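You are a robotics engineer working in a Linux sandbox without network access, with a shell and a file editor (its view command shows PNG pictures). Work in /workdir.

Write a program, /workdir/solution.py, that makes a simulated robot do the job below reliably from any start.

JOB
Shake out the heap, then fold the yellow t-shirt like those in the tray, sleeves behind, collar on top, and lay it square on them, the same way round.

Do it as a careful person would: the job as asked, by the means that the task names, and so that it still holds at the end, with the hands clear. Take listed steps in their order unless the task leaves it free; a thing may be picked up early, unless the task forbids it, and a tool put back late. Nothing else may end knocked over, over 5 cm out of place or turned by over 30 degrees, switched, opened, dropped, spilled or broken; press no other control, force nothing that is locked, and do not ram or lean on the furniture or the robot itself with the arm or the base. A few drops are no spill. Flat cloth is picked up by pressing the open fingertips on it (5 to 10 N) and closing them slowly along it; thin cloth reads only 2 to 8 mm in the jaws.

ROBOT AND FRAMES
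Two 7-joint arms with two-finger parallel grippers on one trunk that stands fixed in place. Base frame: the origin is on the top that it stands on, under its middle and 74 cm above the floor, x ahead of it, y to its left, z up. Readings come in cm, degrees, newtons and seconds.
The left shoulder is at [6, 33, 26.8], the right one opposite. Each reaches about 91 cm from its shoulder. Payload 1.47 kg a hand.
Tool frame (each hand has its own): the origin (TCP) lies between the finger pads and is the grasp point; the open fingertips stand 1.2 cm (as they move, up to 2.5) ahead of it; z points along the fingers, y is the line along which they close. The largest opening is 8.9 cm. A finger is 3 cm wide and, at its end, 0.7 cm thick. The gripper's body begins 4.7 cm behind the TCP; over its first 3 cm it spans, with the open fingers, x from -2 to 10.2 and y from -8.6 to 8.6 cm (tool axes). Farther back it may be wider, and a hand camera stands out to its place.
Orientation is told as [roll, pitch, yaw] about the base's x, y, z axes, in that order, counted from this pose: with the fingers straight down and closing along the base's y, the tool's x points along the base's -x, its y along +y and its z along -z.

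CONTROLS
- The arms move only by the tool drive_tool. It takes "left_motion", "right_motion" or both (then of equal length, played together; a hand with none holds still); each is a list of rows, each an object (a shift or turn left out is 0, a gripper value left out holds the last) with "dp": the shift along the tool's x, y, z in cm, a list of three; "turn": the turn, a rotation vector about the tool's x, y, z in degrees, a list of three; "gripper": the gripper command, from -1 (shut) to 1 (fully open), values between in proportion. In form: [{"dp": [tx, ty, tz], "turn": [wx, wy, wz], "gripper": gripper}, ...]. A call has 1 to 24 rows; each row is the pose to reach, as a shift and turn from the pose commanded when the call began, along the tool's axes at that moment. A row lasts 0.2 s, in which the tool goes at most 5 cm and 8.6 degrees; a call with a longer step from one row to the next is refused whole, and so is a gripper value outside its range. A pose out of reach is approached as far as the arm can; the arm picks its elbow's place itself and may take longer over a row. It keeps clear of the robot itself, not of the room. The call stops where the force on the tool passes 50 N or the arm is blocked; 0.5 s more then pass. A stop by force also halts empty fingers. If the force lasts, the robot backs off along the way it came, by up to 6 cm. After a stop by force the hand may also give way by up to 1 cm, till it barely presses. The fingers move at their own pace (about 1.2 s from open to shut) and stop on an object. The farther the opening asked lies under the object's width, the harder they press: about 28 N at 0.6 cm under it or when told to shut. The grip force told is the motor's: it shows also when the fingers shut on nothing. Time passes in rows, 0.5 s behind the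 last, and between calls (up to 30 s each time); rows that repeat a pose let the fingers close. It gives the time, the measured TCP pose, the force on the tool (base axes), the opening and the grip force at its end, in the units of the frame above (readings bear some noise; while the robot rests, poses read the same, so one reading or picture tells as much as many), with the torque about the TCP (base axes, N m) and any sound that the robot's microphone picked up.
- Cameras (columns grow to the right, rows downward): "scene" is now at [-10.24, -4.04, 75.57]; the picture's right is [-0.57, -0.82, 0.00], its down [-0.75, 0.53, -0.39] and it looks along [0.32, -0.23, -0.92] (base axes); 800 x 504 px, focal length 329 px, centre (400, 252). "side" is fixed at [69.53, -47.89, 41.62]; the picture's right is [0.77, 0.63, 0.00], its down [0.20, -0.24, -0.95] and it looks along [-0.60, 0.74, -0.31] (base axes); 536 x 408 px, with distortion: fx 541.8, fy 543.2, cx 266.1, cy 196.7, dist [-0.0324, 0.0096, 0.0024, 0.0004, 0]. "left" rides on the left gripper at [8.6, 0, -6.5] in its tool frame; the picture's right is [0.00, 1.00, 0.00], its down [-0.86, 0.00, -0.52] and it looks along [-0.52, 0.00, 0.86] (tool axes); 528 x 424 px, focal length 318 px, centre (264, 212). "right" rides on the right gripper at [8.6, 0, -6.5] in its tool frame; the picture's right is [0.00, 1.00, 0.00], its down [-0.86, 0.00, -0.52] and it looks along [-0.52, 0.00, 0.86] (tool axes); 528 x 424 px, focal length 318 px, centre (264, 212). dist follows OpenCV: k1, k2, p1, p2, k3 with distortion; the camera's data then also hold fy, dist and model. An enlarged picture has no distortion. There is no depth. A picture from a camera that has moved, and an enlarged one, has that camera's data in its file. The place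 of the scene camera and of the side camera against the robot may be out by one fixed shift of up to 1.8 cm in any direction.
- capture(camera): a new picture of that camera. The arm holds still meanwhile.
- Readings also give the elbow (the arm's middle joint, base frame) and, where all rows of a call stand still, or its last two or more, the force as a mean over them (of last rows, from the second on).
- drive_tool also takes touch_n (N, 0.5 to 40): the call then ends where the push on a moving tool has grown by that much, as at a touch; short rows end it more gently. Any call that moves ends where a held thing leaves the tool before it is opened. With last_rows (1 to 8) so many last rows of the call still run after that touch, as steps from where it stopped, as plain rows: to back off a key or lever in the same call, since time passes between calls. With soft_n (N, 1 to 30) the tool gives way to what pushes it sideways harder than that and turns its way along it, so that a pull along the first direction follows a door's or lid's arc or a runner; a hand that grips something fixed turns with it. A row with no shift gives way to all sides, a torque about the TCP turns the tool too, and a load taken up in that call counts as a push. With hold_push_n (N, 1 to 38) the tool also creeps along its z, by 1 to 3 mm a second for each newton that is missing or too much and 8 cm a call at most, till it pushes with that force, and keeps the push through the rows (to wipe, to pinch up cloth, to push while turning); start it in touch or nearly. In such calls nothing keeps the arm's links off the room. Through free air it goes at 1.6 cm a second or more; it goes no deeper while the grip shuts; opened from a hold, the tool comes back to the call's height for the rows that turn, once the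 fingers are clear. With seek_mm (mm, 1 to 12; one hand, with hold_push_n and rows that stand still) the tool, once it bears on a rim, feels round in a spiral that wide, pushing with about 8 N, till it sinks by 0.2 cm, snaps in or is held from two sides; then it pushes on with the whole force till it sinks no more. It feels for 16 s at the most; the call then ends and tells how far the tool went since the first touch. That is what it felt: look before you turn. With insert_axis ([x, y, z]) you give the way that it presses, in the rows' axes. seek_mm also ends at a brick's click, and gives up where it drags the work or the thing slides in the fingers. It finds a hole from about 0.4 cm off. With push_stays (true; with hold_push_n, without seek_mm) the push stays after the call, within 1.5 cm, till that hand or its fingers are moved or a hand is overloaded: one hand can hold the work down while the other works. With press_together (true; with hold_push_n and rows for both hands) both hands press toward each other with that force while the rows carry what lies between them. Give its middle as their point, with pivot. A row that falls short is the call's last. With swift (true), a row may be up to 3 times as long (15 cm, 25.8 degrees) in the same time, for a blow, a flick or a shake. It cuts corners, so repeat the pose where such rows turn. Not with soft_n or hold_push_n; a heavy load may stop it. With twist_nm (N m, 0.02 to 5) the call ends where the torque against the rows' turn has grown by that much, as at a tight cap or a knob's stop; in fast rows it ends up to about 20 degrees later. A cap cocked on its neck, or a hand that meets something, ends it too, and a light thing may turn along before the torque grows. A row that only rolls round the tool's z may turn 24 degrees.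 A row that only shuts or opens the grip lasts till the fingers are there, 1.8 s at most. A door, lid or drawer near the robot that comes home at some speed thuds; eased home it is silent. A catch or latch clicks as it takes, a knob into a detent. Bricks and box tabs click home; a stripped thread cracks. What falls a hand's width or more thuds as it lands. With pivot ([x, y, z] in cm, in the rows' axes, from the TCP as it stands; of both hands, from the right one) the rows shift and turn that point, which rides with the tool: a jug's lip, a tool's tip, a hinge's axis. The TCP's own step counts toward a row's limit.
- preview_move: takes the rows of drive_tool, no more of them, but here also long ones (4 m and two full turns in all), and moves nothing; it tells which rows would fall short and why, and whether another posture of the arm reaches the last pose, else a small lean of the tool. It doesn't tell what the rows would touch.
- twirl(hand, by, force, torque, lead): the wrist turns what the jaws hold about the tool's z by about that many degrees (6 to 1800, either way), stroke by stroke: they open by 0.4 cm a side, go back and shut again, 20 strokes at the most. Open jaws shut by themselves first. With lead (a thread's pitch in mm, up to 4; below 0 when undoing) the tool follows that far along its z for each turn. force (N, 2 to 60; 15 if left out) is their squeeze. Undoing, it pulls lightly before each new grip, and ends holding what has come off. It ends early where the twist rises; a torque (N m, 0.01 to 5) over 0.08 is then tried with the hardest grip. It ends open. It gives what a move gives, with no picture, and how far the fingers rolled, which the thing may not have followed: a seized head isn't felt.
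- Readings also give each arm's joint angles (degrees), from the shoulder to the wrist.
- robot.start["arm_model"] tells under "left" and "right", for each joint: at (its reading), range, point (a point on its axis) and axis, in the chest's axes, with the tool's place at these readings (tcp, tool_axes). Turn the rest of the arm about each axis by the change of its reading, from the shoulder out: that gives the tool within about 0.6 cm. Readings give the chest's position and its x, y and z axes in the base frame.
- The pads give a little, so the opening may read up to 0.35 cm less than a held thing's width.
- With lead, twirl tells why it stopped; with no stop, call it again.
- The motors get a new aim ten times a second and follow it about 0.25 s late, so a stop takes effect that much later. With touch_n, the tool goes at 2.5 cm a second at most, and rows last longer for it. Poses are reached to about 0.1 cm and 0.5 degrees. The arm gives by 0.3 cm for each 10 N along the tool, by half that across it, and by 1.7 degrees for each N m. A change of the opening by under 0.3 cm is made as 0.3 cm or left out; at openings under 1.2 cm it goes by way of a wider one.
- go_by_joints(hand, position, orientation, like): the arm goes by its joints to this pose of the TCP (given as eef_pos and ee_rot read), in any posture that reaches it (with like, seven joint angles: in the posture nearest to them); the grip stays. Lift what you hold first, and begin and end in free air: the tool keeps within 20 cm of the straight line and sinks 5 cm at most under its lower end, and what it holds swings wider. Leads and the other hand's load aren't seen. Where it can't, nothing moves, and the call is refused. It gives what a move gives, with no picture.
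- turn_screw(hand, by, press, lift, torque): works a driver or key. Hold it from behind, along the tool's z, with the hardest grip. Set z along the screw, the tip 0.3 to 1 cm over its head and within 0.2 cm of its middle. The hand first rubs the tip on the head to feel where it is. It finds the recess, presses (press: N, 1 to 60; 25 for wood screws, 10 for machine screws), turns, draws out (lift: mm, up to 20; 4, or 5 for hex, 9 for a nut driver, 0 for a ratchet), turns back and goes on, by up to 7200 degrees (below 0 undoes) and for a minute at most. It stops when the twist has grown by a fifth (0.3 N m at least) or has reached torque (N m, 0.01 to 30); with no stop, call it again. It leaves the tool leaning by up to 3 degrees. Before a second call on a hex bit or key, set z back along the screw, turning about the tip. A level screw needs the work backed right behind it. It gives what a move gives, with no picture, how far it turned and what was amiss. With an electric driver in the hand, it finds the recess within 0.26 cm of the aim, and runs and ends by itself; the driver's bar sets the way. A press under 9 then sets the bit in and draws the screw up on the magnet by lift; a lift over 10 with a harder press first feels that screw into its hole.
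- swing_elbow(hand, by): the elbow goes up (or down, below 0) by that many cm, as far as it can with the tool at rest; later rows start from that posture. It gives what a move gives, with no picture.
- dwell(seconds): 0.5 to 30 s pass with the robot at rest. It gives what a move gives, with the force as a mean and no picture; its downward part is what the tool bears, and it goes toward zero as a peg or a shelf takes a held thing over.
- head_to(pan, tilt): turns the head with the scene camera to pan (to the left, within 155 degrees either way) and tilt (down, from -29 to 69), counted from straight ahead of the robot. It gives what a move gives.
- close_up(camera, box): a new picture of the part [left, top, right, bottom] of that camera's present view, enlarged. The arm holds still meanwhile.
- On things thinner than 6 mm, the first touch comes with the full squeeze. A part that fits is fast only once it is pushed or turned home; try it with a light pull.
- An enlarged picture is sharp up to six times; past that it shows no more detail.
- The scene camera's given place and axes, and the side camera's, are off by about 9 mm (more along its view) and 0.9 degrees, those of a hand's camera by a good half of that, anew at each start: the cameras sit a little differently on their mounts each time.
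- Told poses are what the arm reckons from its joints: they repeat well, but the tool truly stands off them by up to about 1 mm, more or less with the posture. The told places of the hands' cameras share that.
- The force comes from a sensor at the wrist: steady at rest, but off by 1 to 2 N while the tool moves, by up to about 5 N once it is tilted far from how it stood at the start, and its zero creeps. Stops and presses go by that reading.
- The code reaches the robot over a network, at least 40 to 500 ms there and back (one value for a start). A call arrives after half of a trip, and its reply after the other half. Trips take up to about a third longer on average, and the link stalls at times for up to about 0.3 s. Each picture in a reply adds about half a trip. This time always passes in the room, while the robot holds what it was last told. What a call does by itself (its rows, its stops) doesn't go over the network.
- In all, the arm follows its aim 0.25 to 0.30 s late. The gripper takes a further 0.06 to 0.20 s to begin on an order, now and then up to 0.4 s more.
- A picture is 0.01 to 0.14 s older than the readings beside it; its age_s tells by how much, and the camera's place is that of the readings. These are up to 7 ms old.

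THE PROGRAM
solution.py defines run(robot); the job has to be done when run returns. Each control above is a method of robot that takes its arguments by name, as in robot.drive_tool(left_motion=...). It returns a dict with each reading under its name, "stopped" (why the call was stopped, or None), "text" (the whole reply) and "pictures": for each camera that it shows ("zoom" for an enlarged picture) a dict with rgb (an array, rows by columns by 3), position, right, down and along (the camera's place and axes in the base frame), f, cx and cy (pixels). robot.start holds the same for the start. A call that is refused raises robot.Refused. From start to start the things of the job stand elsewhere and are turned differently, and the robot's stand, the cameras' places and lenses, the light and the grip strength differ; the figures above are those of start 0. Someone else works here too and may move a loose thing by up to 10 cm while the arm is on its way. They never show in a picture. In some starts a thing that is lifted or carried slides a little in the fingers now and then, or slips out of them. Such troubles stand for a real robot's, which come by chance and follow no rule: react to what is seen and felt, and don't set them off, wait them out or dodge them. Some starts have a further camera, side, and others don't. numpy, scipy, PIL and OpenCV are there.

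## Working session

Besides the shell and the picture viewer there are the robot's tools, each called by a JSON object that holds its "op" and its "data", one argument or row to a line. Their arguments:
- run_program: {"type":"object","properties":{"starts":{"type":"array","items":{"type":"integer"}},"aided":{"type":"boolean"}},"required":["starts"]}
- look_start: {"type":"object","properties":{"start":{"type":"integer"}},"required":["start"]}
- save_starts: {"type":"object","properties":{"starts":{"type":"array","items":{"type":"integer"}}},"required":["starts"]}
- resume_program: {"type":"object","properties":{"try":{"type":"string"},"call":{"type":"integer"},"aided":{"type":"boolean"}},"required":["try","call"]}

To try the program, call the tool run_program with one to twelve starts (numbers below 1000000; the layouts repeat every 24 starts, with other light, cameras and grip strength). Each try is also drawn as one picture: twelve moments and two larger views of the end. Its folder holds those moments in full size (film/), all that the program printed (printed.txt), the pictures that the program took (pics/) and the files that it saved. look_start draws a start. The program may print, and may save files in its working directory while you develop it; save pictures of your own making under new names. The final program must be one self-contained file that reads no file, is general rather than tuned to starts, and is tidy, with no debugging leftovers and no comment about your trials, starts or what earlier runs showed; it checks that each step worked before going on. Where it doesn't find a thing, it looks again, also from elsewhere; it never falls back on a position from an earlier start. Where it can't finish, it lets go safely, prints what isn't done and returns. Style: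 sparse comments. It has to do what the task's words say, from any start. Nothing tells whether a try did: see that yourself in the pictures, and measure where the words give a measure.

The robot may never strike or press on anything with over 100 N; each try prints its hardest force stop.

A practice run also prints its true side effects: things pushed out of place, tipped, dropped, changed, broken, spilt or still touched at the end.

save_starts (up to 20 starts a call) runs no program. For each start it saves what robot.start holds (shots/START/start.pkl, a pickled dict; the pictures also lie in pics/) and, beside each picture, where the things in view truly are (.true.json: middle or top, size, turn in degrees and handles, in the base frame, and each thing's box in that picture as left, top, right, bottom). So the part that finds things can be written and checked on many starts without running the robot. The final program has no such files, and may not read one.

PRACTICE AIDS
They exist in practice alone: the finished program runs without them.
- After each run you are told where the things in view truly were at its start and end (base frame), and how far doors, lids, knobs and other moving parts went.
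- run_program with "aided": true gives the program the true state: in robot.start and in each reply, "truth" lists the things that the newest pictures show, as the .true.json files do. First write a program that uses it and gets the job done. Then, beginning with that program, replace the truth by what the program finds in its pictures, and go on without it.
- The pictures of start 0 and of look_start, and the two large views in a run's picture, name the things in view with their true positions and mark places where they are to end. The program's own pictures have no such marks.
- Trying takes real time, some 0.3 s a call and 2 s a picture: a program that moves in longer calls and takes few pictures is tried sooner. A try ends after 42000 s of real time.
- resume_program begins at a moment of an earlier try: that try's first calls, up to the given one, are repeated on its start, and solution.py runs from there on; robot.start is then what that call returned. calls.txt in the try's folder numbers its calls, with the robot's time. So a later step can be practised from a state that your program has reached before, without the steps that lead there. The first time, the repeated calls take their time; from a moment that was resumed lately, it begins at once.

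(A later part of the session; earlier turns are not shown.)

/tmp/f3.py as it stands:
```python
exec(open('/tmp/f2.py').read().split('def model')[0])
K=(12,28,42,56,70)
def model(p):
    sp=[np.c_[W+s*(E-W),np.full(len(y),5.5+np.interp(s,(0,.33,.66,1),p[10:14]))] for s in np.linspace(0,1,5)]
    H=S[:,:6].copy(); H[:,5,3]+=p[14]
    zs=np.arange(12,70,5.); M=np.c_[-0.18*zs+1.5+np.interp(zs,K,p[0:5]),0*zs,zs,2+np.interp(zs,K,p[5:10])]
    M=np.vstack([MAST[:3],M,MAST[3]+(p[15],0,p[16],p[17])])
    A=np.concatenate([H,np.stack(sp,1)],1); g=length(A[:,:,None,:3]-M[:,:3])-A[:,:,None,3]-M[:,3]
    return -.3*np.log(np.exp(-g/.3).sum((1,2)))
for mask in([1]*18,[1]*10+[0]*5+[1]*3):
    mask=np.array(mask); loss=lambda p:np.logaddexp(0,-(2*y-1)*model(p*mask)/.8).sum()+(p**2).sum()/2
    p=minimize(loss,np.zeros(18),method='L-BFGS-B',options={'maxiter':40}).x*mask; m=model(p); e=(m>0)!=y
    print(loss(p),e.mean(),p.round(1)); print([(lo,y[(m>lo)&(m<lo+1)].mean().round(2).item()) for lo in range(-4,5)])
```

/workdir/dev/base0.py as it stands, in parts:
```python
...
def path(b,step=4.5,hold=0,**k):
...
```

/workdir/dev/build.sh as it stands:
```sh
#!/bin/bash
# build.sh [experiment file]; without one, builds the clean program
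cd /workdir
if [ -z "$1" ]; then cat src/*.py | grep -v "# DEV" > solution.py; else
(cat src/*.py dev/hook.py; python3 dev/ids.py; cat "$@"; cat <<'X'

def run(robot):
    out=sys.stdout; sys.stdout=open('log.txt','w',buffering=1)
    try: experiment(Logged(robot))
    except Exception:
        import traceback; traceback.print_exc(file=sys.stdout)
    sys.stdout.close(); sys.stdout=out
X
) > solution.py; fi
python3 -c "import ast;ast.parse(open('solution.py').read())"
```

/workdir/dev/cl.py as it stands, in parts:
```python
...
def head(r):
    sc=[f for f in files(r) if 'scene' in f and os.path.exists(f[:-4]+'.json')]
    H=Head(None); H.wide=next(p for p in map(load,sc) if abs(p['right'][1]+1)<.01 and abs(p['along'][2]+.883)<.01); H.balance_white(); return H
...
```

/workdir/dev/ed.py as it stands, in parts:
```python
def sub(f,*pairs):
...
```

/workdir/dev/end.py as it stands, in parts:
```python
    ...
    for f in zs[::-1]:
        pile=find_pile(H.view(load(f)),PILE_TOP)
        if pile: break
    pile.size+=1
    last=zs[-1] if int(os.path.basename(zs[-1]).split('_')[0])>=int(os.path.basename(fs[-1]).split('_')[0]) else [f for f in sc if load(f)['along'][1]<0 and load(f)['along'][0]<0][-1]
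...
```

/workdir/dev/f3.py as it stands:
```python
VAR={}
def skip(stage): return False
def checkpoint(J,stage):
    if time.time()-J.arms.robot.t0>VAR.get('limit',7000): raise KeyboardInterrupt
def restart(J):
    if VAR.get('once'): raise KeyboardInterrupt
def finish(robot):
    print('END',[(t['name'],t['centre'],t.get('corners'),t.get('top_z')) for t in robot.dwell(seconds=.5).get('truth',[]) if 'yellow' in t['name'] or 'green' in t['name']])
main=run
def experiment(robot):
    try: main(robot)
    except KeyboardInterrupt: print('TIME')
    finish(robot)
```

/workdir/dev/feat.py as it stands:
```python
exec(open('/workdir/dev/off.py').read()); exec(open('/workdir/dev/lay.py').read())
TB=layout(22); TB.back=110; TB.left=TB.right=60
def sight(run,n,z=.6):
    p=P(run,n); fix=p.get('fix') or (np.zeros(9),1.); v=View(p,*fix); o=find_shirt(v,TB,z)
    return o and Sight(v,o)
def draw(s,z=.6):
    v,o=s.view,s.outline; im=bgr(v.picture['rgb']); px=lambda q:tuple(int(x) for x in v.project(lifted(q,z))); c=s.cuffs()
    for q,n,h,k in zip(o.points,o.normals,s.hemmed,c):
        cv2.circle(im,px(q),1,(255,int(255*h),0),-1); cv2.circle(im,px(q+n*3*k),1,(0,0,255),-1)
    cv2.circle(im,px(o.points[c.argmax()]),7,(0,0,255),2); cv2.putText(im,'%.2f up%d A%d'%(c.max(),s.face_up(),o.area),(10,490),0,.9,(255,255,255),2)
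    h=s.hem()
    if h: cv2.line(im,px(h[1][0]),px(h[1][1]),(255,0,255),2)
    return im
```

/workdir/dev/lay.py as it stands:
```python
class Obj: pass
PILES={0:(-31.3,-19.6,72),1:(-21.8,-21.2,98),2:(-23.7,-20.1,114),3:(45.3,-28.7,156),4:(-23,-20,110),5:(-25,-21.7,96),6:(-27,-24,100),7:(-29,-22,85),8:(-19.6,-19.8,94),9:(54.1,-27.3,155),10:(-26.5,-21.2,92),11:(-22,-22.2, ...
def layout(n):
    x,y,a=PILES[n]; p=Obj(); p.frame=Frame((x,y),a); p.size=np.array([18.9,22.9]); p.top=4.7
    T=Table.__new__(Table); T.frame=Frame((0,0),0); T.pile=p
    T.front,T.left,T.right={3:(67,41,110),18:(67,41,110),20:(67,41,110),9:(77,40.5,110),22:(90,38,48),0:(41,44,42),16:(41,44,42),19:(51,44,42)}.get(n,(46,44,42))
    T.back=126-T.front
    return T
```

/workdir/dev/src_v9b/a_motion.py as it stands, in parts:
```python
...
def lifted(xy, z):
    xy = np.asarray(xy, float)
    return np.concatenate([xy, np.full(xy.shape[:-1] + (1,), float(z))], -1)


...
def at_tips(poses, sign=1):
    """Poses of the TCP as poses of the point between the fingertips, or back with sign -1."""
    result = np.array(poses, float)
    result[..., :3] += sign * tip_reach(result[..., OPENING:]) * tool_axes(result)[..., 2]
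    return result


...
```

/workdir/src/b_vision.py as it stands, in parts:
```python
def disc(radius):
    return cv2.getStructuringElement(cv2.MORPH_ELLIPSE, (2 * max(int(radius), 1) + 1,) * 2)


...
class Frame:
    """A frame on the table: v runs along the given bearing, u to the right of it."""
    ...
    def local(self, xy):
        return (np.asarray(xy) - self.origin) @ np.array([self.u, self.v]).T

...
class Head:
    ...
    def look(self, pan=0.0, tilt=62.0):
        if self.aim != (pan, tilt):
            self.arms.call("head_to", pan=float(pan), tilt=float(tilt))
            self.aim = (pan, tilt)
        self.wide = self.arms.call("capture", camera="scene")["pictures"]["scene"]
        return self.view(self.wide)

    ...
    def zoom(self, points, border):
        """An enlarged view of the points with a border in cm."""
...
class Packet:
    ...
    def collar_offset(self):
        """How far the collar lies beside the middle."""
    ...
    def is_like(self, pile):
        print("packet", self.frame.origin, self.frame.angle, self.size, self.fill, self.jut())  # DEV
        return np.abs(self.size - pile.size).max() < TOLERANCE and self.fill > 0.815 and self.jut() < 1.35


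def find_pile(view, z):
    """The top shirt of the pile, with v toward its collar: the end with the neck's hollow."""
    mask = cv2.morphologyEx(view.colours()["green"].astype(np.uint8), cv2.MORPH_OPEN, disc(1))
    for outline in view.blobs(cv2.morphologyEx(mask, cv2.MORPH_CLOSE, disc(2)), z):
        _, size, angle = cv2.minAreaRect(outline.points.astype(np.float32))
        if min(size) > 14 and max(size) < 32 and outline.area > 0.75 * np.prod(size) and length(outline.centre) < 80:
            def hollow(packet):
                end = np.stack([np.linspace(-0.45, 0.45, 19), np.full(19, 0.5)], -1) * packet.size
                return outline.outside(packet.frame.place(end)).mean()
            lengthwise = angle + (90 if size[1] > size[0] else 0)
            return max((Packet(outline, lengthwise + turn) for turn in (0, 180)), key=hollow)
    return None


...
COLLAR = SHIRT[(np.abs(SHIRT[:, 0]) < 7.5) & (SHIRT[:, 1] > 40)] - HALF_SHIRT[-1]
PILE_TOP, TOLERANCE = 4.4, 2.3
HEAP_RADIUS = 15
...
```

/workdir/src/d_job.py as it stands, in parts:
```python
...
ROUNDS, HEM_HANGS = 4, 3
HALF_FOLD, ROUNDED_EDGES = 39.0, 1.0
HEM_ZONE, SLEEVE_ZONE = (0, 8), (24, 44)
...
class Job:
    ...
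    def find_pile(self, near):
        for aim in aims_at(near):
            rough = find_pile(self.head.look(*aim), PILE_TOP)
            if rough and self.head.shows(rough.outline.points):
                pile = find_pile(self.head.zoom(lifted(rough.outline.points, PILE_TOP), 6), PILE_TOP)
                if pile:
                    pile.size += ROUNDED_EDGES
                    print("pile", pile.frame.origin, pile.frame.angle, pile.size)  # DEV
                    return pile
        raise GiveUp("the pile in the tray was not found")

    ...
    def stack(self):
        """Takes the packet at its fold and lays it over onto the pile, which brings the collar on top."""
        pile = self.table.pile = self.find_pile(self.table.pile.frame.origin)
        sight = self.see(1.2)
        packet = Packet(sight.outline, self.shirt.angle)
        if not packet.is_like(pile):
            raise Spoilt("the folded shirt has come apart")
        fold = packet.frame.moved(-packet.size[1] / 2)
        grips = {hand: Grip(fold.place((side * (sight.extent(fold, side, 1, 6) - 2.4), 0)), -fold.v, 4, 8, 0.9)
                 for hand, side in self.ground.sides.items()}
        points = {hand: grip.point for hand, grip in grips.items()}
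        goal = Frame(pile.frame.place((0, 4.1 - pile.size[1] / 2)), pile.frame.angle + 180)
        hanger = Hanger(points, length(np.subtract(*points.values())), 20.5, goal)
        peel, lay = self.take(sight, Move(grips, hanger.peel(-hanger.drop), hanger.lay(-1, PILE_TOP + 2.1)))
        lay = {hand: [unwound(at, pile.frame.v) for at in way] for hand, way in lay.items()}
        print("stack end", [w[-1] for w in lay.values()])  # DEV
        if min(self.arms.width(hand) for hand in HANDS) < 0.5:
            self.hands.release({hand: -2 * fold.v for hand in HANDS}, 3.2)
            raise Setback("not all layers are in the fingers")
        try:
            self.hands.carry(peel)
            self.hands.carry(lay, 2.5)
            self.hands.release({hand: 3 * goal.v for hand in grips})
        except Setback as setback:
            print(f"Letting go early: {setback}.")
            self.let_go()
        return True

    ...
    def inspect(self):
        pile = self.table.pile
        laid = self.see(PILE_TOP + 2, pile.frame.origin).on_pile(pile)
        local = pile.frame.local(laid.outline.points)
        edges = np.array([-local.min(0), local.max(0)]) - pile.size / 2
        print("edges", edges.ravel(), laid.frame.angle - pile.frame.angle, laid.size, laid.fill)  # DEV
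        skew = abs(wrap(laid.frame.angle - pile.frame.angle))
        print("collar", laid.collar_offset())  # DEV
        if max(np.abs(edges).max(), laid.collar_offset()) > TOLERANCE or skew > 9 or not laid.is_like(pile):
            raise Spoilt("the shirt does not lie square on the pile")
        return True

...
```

View /workdir/view/a.jpg

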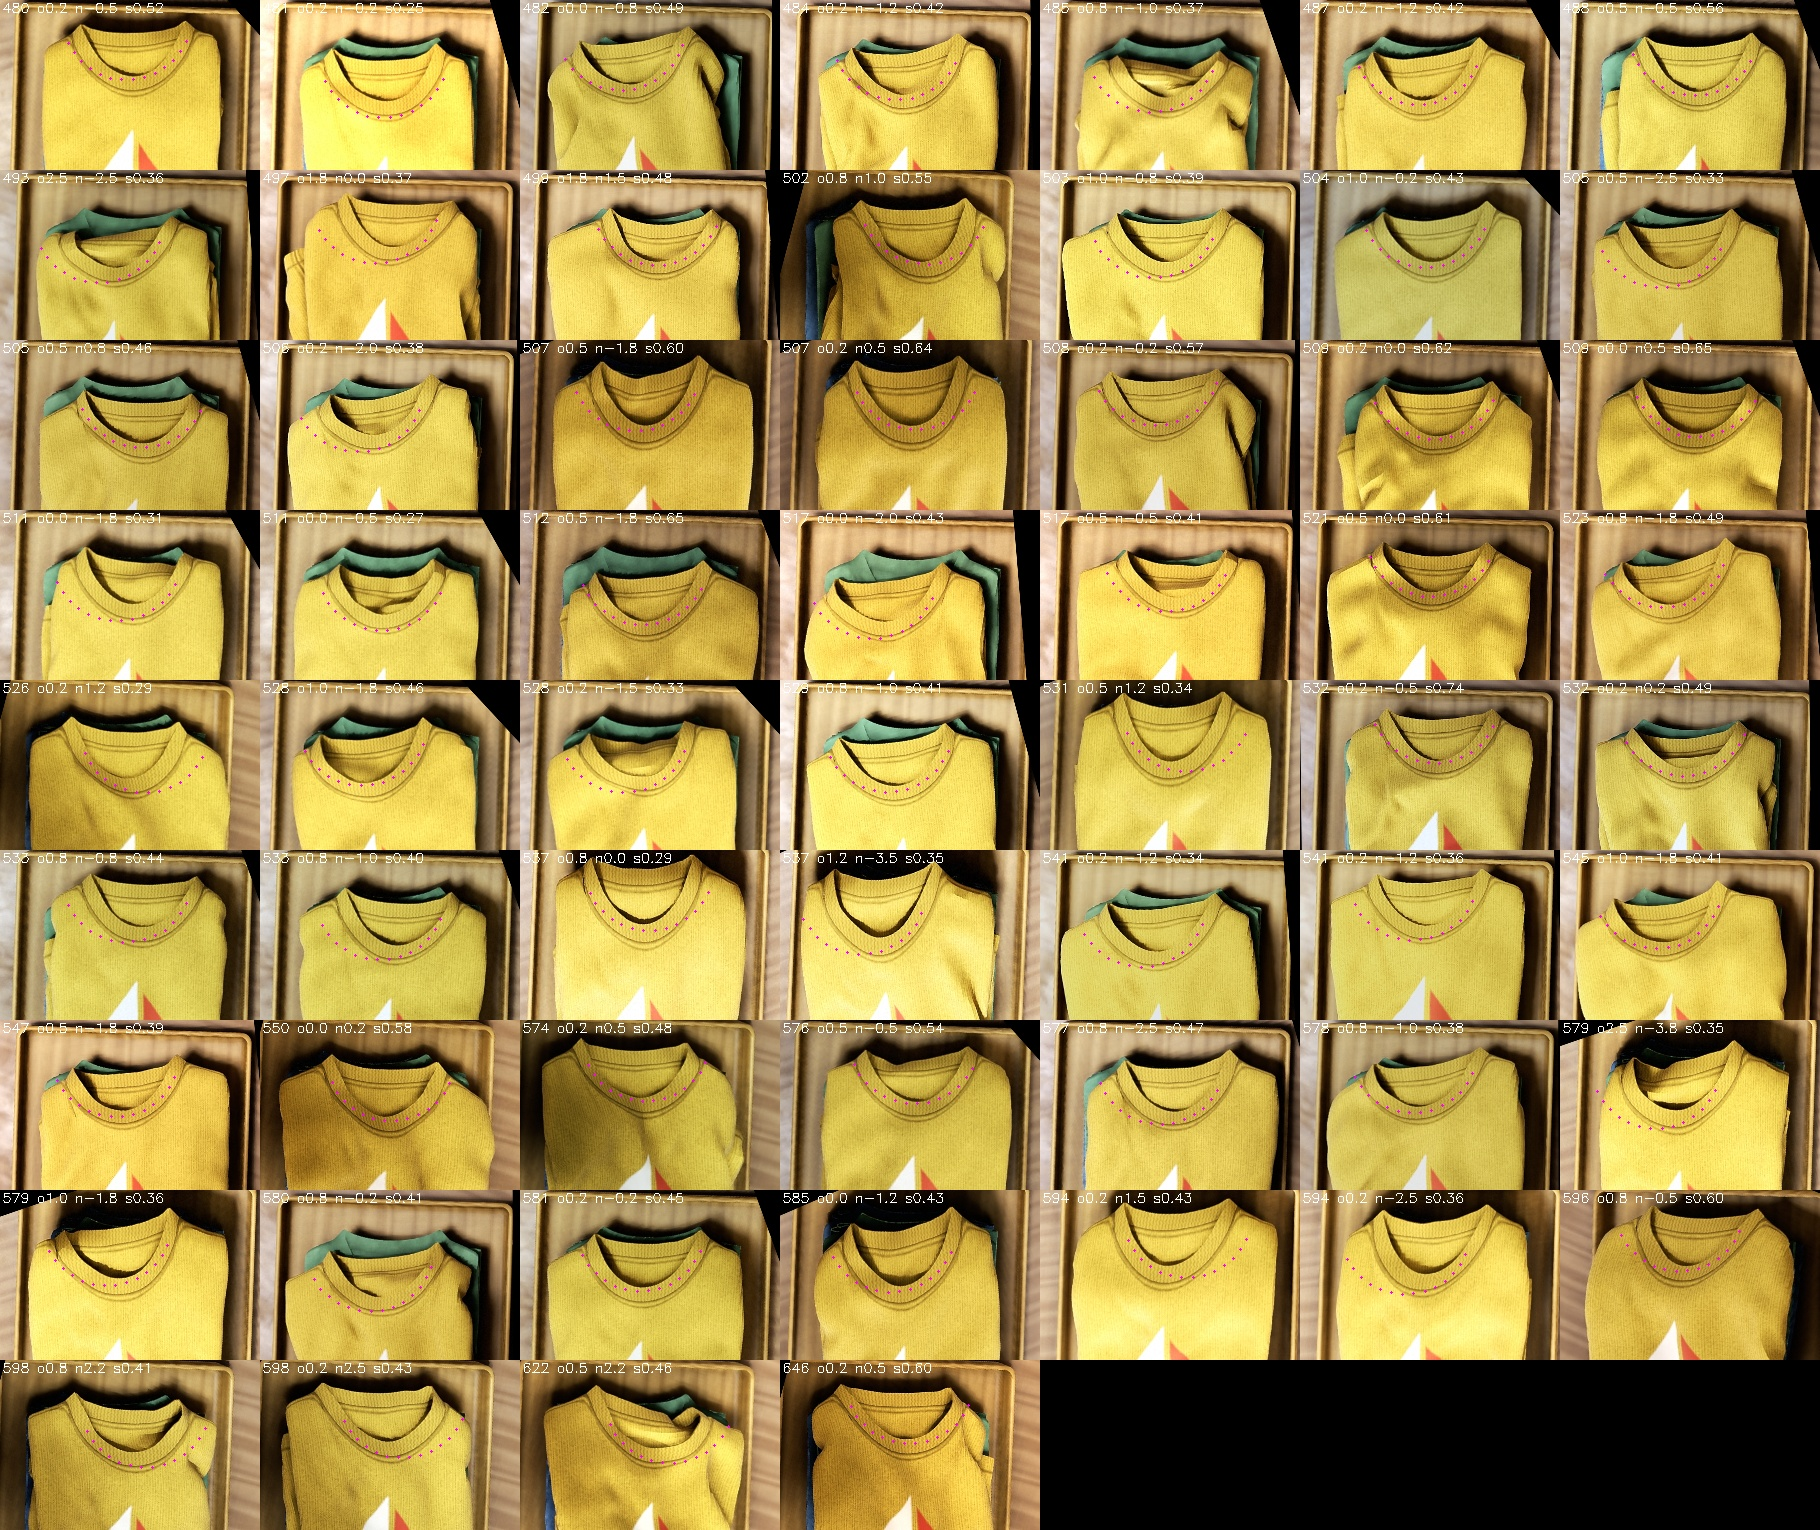

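```bash
cd /workdir && grep "^END" runs/053_start580/log.txt | cut -c1-700; grep "     T " runs/053_start580/log.txt | tail -1; cat > dev/x6.py <<'E'
exec(open('/workdir/dev/cl.py').read())
def nums(l): return [float(x) for x in re.findall(r'-?\d+\.?\d*(?:e-?\d+)?',l)]
rows=[]
for pre in sys.argv[1:]:
  for d in sorted(glob.glob('/workdir/runs/'+pre+'*')):
    r=os.path.basename(d)
    if not os.path.exists(d+'/log.txt'): continue
    for l in open(d+'/log.txt'):
        if l[0]=='#': n=int(l.split()[0][1:])
        if l.startswith('pile '): x=nums(l); PF=Frame(x[:2],x[2]); PS=np.array(x[3:5]); pn=n
        if l.startswith('stack end'): se=np.array(nums(l)).reshape(2,7)
        if l.startswith('packet '): last=nums(l)
        if l.startswith('stack end'): pk=last
        if l.startswith('edges'):
            tr=P(r,n)['truth']
            if not tr: continue
            g=[t for t in (P(r,pn)['truth'] or []) if 'green' in t['name']]; y=[t for t in tr if 'yellow' in t['name']]
            if not g or not y: continue
            G=Frame(g[0]['centre'][:2],PF.angle); e=nums(l)
            rows.append((int(r[9:])%24,r[:3],r[9:],G.local(PF.origin),PS,G.local(np.array(y[0]['neck'])[:2]),G.local(np.array(y[0]['centre'])[:2]),e[1],e[3],pk[4],PF.local(at_tips(se)[:,:2]).mean(0),(se[:,4:6]@PF.v)))
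for x in sorted(rows,key=lambda x:(x[0] in(3,9,18,20,22),x[0])): print('%2d %s %s pileerr'%x[:3],x[3],x[4],'neck',x[5],'mid',x[6],'fold %.1f collar %.1f pk %.1f'%x[7:10],x[10],x[11])
E
python3 dev/x6.py 050 051 052 053
```

```text
END [('yellow t-shirt', [-22.9, -19.4, 6.1], [[-19.5, -7.1, 5.1], [-35.8, -16.0, 6.2], [-25.6, -31.2, 7.1], [-11.1, -23.4, 6.0]], 8.5), ('folded green t-shirt', [-23.9, -16.9, 3.6], None, None)]
     T [[[-30.7, -13.8, 5.2], [-25.3, -10.3, 5.3], [-23.8, -14.4, 6.0], [-23.9, -18.6, 5.2]], [-28.0, -9.8, 4.8], 0.25, 8.5]
 0 050 480 pileerr [-0.   0.1] [19.  22.9] neck [ 0.2 11.6] mid [ 0.4 -0.9] fold -0.6 collar 1.1 pk 22.5 [-0.1 -7.3] [-8.6 17.1]
 0 051 504 pileerr [0.1 0.1] [19.  22.9] neck [0.6 9.8] mid [ 0.3 -1.9] fold 0.6 collar 0.1 pk 21.4 [-0.  -7.3] [-8.6 17.2]
 0 052 528 pileerr [-0.   0.1] [19. 23.] neck [-1.7  9. ] mid [-0.1 -2.1] fold 0.1 collar -0.6 pk 21.3 [-0.  -7.3] [-8.6 17.2]
 0 052 528 pileerr [0.1 0. ] [19. 23.] neck [-0.8  8.2] mid [-0.1 -1.1] fold -0.7 collar -1.1 pk 22.8 [-0.  -7.2] [-8.6 17.2]
 0 053 576 pileerr [0.  0.2] [19.  22.9] neck [ 0.4 10.8] mid [ 0.1 -1.1] fold -0.2 collar 0.6 pk 21.5 [-0.  -7.3] [-8.6 17.2]
 1 050 481 pileerr [-0.1  0. ] [18.9 22.8] neck [-0.5  8.8] mid [ 0.1 -3. ] fold 0.7 collar -1.2 pk 21.7 [-0.  -6.6] [ 8.9 56.2]
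 1 051 505 pileerr [0.  0.1] [18.9 22.9] neck [-1.1  9.2] mid [-0.1 -2.1] fold 0.5 collar -0.8 pk 22.0 [ 0.  -6.9] [-5.2 56.4]
 1 051 505 pileerr [0. 0.] [19.  22.9] neck [0.9 8.5] mid [-0.1 -3.2] fold 1.2 collar -2.2 pk 20.8 [ 0.  -6.7] [ 7.4 56.4]
 1 052 529 pileerr [0. 0.] [19.1 22.9] neck [-1.7  8.6] mid [-0.2 -2.8] fold 0.9 collar -1.1 pk 21.8 [-0.  -6.9] [-5.2 56.4]
 1 053 577 pileerr [-0.1  0.1] [18.9 22.8] neck [ 0.8 10. ] mid [ 0.7 -2.2] fold 0.6 collar 0.2 pk 21.5 [-0.  -6.6] [ 7.4 56.3]
 2 050 482 pileerr [ 0.1 -0. ] [19.2 22.9] neck [-1.8 10.5] mid [-0.5 -2.2] fold 0.8 collar 0.5 pk 21.6 [ 0.  -6.7] [ 3.  59.9]
 2 051 506 pileerr [0. 0.] [19.1 22.8] neck [-0.9  9.1] mid [-0.  -2.2] fold 0.4 collar -0.1 pk 21.3 [-0.  -6.7] [ 0.  59.8]
 2 053 578 pileerr [-0.  -0.1] [19.1 22.8] neck [-0.4 10.1] mid [ 0.  -1.6] fold -0.1 collar 0.5 pk 21.9 [ 0.  -6.7] [ 0.  59.9]
 4 050 484 pileerr [-0.  -0.1] [19.  22.7] neck [-0.6  9.5] mid [ 0.  -2.3] fold 0.8 collar 0.0 pk 21.7 [-0.1 -6.9] [ 3.1 34.3]
 4 051 508 pileerr [0.  0.1] [19.  22.9] neck [-0.8 10.8] mid [-0.1 -1.5] fold 0.0 collar 0.5 pk 21.1 [ 0. -7.] [ 0.  34.4]
 4 052 532 pileerr [ 0.  -0.1] [19.  22.8] neck [ 0.7 10.9] mid [ 0.4 -1.2] fold 0.1 collar 0.4 pk 21.3 [-0.  -6.9] [ 3.2 34.2]
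 4 052 532 pileerr [ 0.1 -0. ] [19.  22.8] neck [-0.6  9.1] mid [-0.  -1.7] fold 0.6 collar -0.9 pk 21.3 [-0.  -6.9] [ 3.2 34.2]
 4 053 580 pileerr [0. 0.] [19.1 22.8] neck [-0.8  8.1] mid [-0.2 -2.8] fold 1.2 collar -1.9 pk 21.3 [-0. -7.] [ 3.1 34.3]
 5 050 485 pileerr [0.  0.1] [19.  22.7] neck [-0.1  8.1] mid [-0.3 -2.3] fold 0.5 collar -2.0 pk 22.2 [-0.  -6.9] [ 5.7 38.4]
 5 051 509 pileerr [ 0.1 -0. ] [19.  22.8] neck [0.6 9.3] mid [ 0.5 -3. ] fold 0.8 collar -1.1 pk 21.3 [-0.  -6.9] [ 5.7 38.3]
 5 051 509 pileerr [0.1 0.1] [19.  22.8] neck [0.3 9.5] mid [-0.3 -2. ] fold 0.1 collar -1.0 pk 22.1 [ 0.  -6.9] [ 5.7 38.3]
 5 052 533 pileerr [0. 0.] [19.  22.9] neck [ 1.2 11.3] mid [ 0.3 -0.9] fold -0.2 collar 0.8 pk 21.3 [ 0.1 -7. ] [-7.  38.4]
 5 052 533 pileerr [0.  0.1] [19.  22.9] neck [0.7 9.5] mid [ 0.2 -2.4] fold 1.1 collar -0.6 pk 21.8 [ 0.  -6.9] [ 5.7 38.4]
 5 053 581 pileerr [-0.1  0.1] [19.  22.8] neck [-0.2  9.4] mid [-0.1 -1.8] fold -0.1 collar -0.8 pk 21.4 [ 0.1 -6.9] [ 5.7 38.4]
 7 050 487 pileerr [0.1 0. ] [19.  22.9] neck [-0.3  9.1] mid [-0.1 -2.6] fold 0.9 collar -0.7 pk 22.0 [-0.  -7.2] [-17.9  23. ]
 7 051 511 pileerr [-0.   0.1] [18.9 22.9] neck [0.8 9.6] mid [ 0.1 -2. ] fold 0.4 collar -0.8 pk 21.8 [-0.1 -7.2] [-17.9  23. ]
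 7 051 511 pileerr [-0.   0.1] [18.9 22.9] neck [-0.1  8. ] mid [-0.1 -2.5] fold 0.7 collar -1.8 pk 22.0 [-0.  -7.1] [ 0.7 23. ]
 8 050 488 pileerr [0.  0.2] [18.9 22.9] neck [ 1.  10.3] mid [ 0.3 -2.3] fold 0.8 collar -0.1 pk 22.0 [-0.  -6.9] [-5.9 54.1]
 8 051 512 pileerr [-0.1  0.1] [19.  22.9] neck [-0.1  8. ] mid [ 0.7 -3.6] fold 1.4 collar -1.9 pk 21.5 [ 0.1 -6.7] [ 6.9 54.1]
13 050 493 pileerr [-0.  -0.1] [19.1 22.9] neck [-0.9  8.5] mid [-0.3 -2.5] fold 0.5 collar -1.4 pk 21.9 [ 0.  -6.6] [ 3.7 59.3]
13 051 517 pileerr [0. 0.] [18.9 22.7] neck [-2.1  7.8] mid [-0.7 -3.3] fold 1.2 collar -1.9 pk 22.6 [-0.1 -6.7] [ 3.7 59.3]
13 051 517 pileerr [0. 0.] [19.  22.7] neck [0.7 9.5] mid [ 0.2 -1.7] fold 0.3 collar -0.9 pk 21.7 [-0.  -6.7] [ 0.  59.3]
13 052 541 pileerr [0. 0.] [19.  22.8] neck [-1.  9.] mid [-0.4 -2.6] fold 0.8 collar -1.0 pk 21.4 [ 0.  -6.7] [ 0.  59.2]
13 052 541 pileerr [0. 0.] [19.  22.7] neck [-0.2 11.6] mid [-0.2 -1.2] fold 0.2 collar 1.5 pk 21.8 [ 0.  -6.6] [ 3.7 59.2]
17 050 497 pileerr [-0.1  0. ] [19.  22.7] neck [ 0.6 11.5] mid [ 0.3 -1.2] fold 0.1 collar 1.1 pk 21.7 [ 0.  -6.7] [ 2.7 60. ]
17 051 521 pileerr [-0.2  0.1] [19.1 22.8] neck [ 0.3 10.3] mid [-0.1 -1.5] fold 0.1 collar -0.0 pk 21.4 [ 0.  -6.7] [ 0. 60.]
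17 052 545 pileerr [ 0.1 -0. ] [19.1 22.7] neck [-2.4  9.5] mid [-0.4 -1.4] fold -0.2 collar 0.2 pk 22.0 [-0.1 -6.6] [ 0. 60.]
19 050 499 pileerr [0.  0.1] [19.  22.9] neck [1.1 9.4] mid [ 0.  -1.7] fold 0.2 collar -0.6 pk 22.8 [ 0. -7.] [ 0.  32.2]
19 051 523 pileerr [0. 0.] [19.  22.8] neck [-1.6  9.6] mid [ 0.1 -2.1] fold 0.7 collar 0.5 pk 22.2 [ 0. -7.] [ 0. 32.]
19 052 547 pileerr [-0.2  0.2] [18.9 22.7] neck [-0.4  9.6] mid [ 0.2 -1.9] fold 0.3 collar -0.1 pk 21.1 [-0. -7.] [ 3.8 21.4]
23 050 503 pileerr [ 0.1 -0. ] [19.1 22.7] neck [-0.2  9.4] mid [-0.1 -1.9] fold 0.0 collar -0.5 pk 22.1 [-0.  -6.8] [ 0.9 42. ]
 3 051 507 pileerr [0.1 0.6] [19.  23.2] neck [-0.2 11. ] mid [ 0.2 -1.1] fold -0.6 collar 0.5 pk 21.5 [ 0.  -7.4] [14.4  0. ]
 3 051 507 pileerr [0.  0.4] [19.  23.2] neck [-0.4 11. ] mid [-0.1 -0.6] fold -1.3 collar 0.4 pk 21.9 [ 0.1 -7.3] [14.4  0. ]
 3 052 531 pileerr [0.1 0.7] [19.  23.1] neck [ 0.2 11.6] mid [ 0.1 -0.2] fold -1.5 collar 1.0 pk 21.6 [ 0.  -7.3] [14.4  0. ]
 3 053 579 pileerr [0.  0.9] [19.2 22.8] neck [-1.1 10.7] mid [ 0. -1.] fold -0.3 collar 0.3 pk 22.0 [ 0.  -7.2] [13.6  0. ]
 3 053 579 pileerr [0.1 0.8] [19.2 22.8] neck [-1.6 10.9] mid [-0.3 -1. ] fold 0.5 collar 0.4 pk 21.8 [ 0.  -7.1] [13.6  0. ]
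 9 052 537 pileerr [0.2 1.1] [18.8 22.8] neck [-0.7 11.9] mid [-0.2 -0.3] fold -1.1 collar 1.7 pk 22.5 [-0.  -7.1] [22.4  0. ]
 9 052 537 pileerr [0.2 1. ] [18.8 22.8] neck [-2.8 11.4] mid [-0.6 -0.6] fold -0.4 collar 1.0 pk 22.9 [-0.  -7.1] [22.4  0. ]
 9 053 585 pileerr [0.2 0.7] [18.9 23.1] neck [-0.6 10.4] mid [-0.2 -1. ] fold -0.8 collar 0.2 pk 22.2 [-0.  -7.2] [22.5  0. ]
18 053 594 pileerr [0.1 0.5] [19.6 23.2] neck [-0.  11.8] mid [ 0.3 -0.2] fold -1.2 collar 1.4 pk 22.0 [-0.  -7.4] [11.5  0. ]
18 053 594 pileerr [0.2 0.6] [19.6 23. ] neck [ 0.1 11.4] mid [ 0.6 -1. ] fold -0.1 collar 0.9 pk 22.3 [-0.  -7.3] [11.4  0. ]
20 053 596 pileerr [0.5 0.4] [20.  22.9] neck [ 0.3 11.8] mid [-0.1 -0.2] fold -0.7 collar 1.0 pk 22.3 [ 0.  -7.5] [-14.2   0. ]
22 050 502 pileerr [-0.2  0.3] [18.9 23.1] neck [ 0.7 10.8] mid [ 0.1 -1.3] fold -0.4 collar -0.0 pk 23.3 [ 0.  -7.3] [7.5 8.7]
22 051 526 pileerr [-0.2  0.4] [18.8 23. ] neck [-0.1  9.6] mid [-0.5 -2.8] fold 1.2 collar -0.8 pk 22.1 [-0.  -7.4] [4.8 4.6]
22 052 550 pileerr [-0.2  0.3] [18.9 23. ] neck [-0.3  9.8] mid [-0.7 -1.9] fold 0.3 collar -0.7 pk 22.8 [ 0.  -7.4] [4.8 4.6]
22 052 574 pileerr [-0.2 -0. ] [18.9 23.1] neck [-1.1 11.5] mid [-0.9 -1. ] fold -0.5 collar 0.9 pk 23.1 [ 0.  -7.2] [19.8  8.7]
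22 053 598 pileerr [-0.2  0.5] [18.8 22.9] neck [0.1 9.9] mid [-0.9 -1.5] fold 0.1 collar -0.3 pk 22.1 [-0.  -7.2] [7.4 8.7]
22 053 598 pileerr [-0.2  0.4] [18.8 22.9] neck [-0.7 11.5] mid [-1.1 -0.5] fold -0.8 collar 0.6 pk 22.3 [ 0.  -7.1] [7.4 8.7]
22 053 622 pileerr [-0.2  0.4] [18.9 23. ] neck [0.2 9.9] mid [-0.9 -1.8] fold 0.5 collar 0.3 pk 21.4 [ 0.  -7.3] [7.5 0. ]
22 053 646 pileerr [-0.2  0.3] [18.8 22.9] neck [-1.  11.5] mid [-0.8 -1.4] fold 0.2 collar 0.4 pk 22.2 [ 0.  -7.2] [7.4 8.7]
```

```bash
cd /workdir && python3 - <<'E'
import glob,re
rows=[]
for d in sorted(glob.glob('runs/04[0-9]*')+glob.glob('runs/05*')):
    try: L=[l for l in open(d+'/log.txt') if l.startswith(('STAGE','widths','Trying','Starting'))]
    except: continue
    st=''
    for i,l in enumerate(L):
        if l.startswith('STAGE'): st=l.split()[1]
        if l.startswith('widths'):
            w=min(eval(l[7:])); nxt=L[i+1] if i+1<len(L) else ''
            rows.append((w,st,nxt.startswith('Trying') and ('fingers' in nxt or 'left the tool' in nxt),d[5:]))
import numpy as np
for a,b in((0,.08),(.08,.11),(.11,.14),(.14,.18),(.18,.25),(.25,.5),(.5,3)):
    r=[x for x in rows if a<=x[0]<b]; print(a,b,len(r),sum(x[2] for x in r))
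print([x for x in rows if x[0]<.14])
E
```

```text
0 0.08 1 1
0.08 0.11 0 0
0.11 0.14 4 2
0.14 0.18 7 3
0.18 0.25 167 2
0.25 0.5 889 4
0.5 3 127 0
[(0.12, 'fold_sides', False, '050_start502'), (0.12, 'shake_out', True, '052_start531'), (0.12, 'fold_sides', False, '052_start533'), (0.12, 'shake_out', True, '052_start550'), (0.07, 'fold_sides', True, '053_start598')]
```

```bash
cd /workdir && python3 - <<'E'
exec(open('dev/ed.py').read())
sub('b','''def find_pile(view, z):
    """The top shirt of the pile, with v toward its collar: the end with the neck's hollow."""''','''def find_pile(view):
    """The top shirt of the pile, with v toward its collar: the end with the neck's hollow."""''',
'''cv2.MORPH_CLOSE, disc(2)), z):''','''cv2.MORPH_CLOSE, disc(2)), PILE_EDGE):''',
'''PILE_TOP, TOLERANCE = 4.4, 2.3''','''PILE_TOP, PILE_EDGE, TOLERANCE = 4.4, 3.6, 2.3''')
sub('d','''find_pile(self.head.look(*aim), PILE_TOP)''','''find_pile(self.head.look(*aim))''',
'''find_pile(self.head.zoom(lifted(rough.outline.points, PILE_TOP), 6), PILE_TOP)''','''find_pile(self.head.zoom(lifted(rough.outline.points, PILE_EDGE), 6))''',
'''HALF_FOLD, ROUNDED_EDGES = 39.0, 1.0''','''HALF_FOLD, ROUNDED_EDGES = 39.0, 0.8''',
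'''(0, 4.1 - pile.size[1] / 2)''','''(0, 4.65 - pile.size[1] / 2)''',
'''        if max(np.abs(edges).max(), laid.collar_offset()) > TOLERANCE or skew > 9 or not laid.is_like(pile):''','''        if np.abs(edges).max() > TOLERANCE or laid.collar_offset() > 2.5 or skew > 9 or not laid.is_like(pile):''')
E
sed -i 's/find_pile(H.view(load(f)),PILE_TOP)/find_pile(H.view(load(f)))/; s/pile.size+=1$/pile.size+=.8/' dev/end.py; grep -n "find_pile" dev/mock.py dev/lay.py dev/feat.py; cat dev/so2.py | head -8; python3 dev/so.py 6 320 053_start585 053_start581
```

```text
# sights of the shake-out after the nth 'Starting over', with the chosen cuffs
exec(open('/workdir/dev/cl.py').read())
def nums(l): return [float(x) for x in re.findall(r'-?\d+\.?\d*(?:e-?\d+)?',l)]
ims=[];lab=[]
for a in sys.argv[3:]:
    r,sl=(a.split(':')+['None'])[:2]; on=True; I=[]; st=''
    for l in open('/workdir/runs/'+r+'/log.txt'):
        if l[0]=='#': n=int(l.split()[0][1:])
22
```

View /workdir/view/a.jpg

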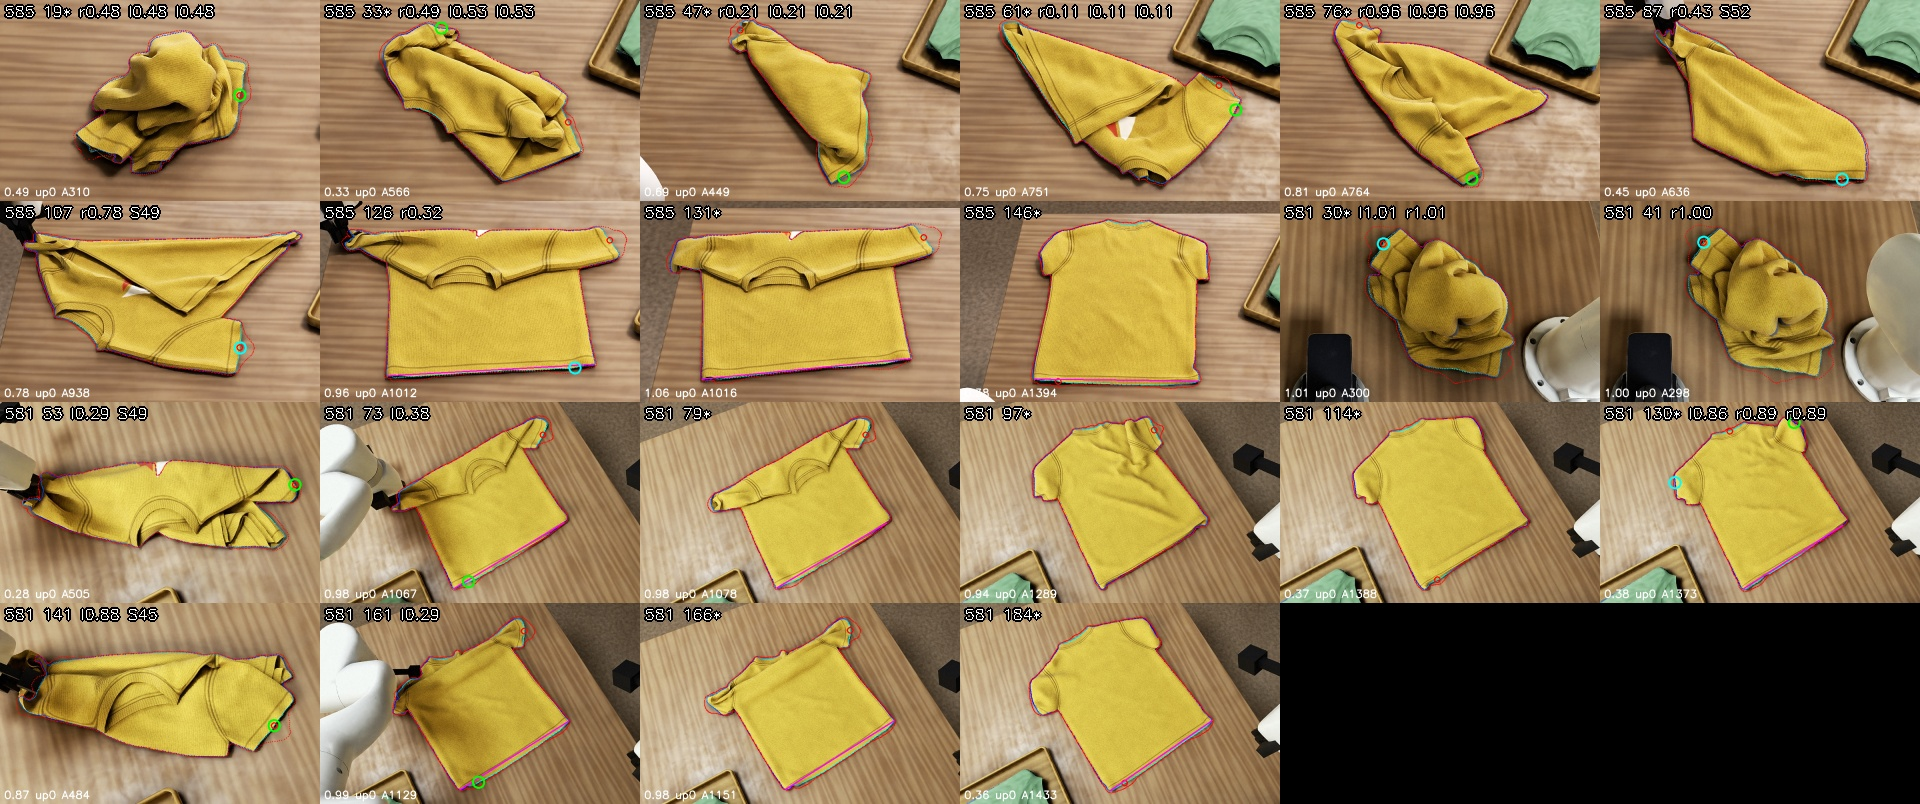

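```bash
cd /workdir && dev/build.sh && python3 dev/mock.py | tail -4; awk 'length>120' solution.py; rm -rf dev/src_v10; cp -r src dev/src_v10; wc -l solution.py; python3 -m pyflakes solution.py 2>&1 | head
```

```text
collar 0.0
packet [-28.22 -20.35] 85.9169566179796 [19.41 22.06] 0.944545880111088 0.2418314353286508
The shirt is folded and lies on the pile.
3.689692258834839
1614 solution.py
python3.13: No module named pyflakes
```

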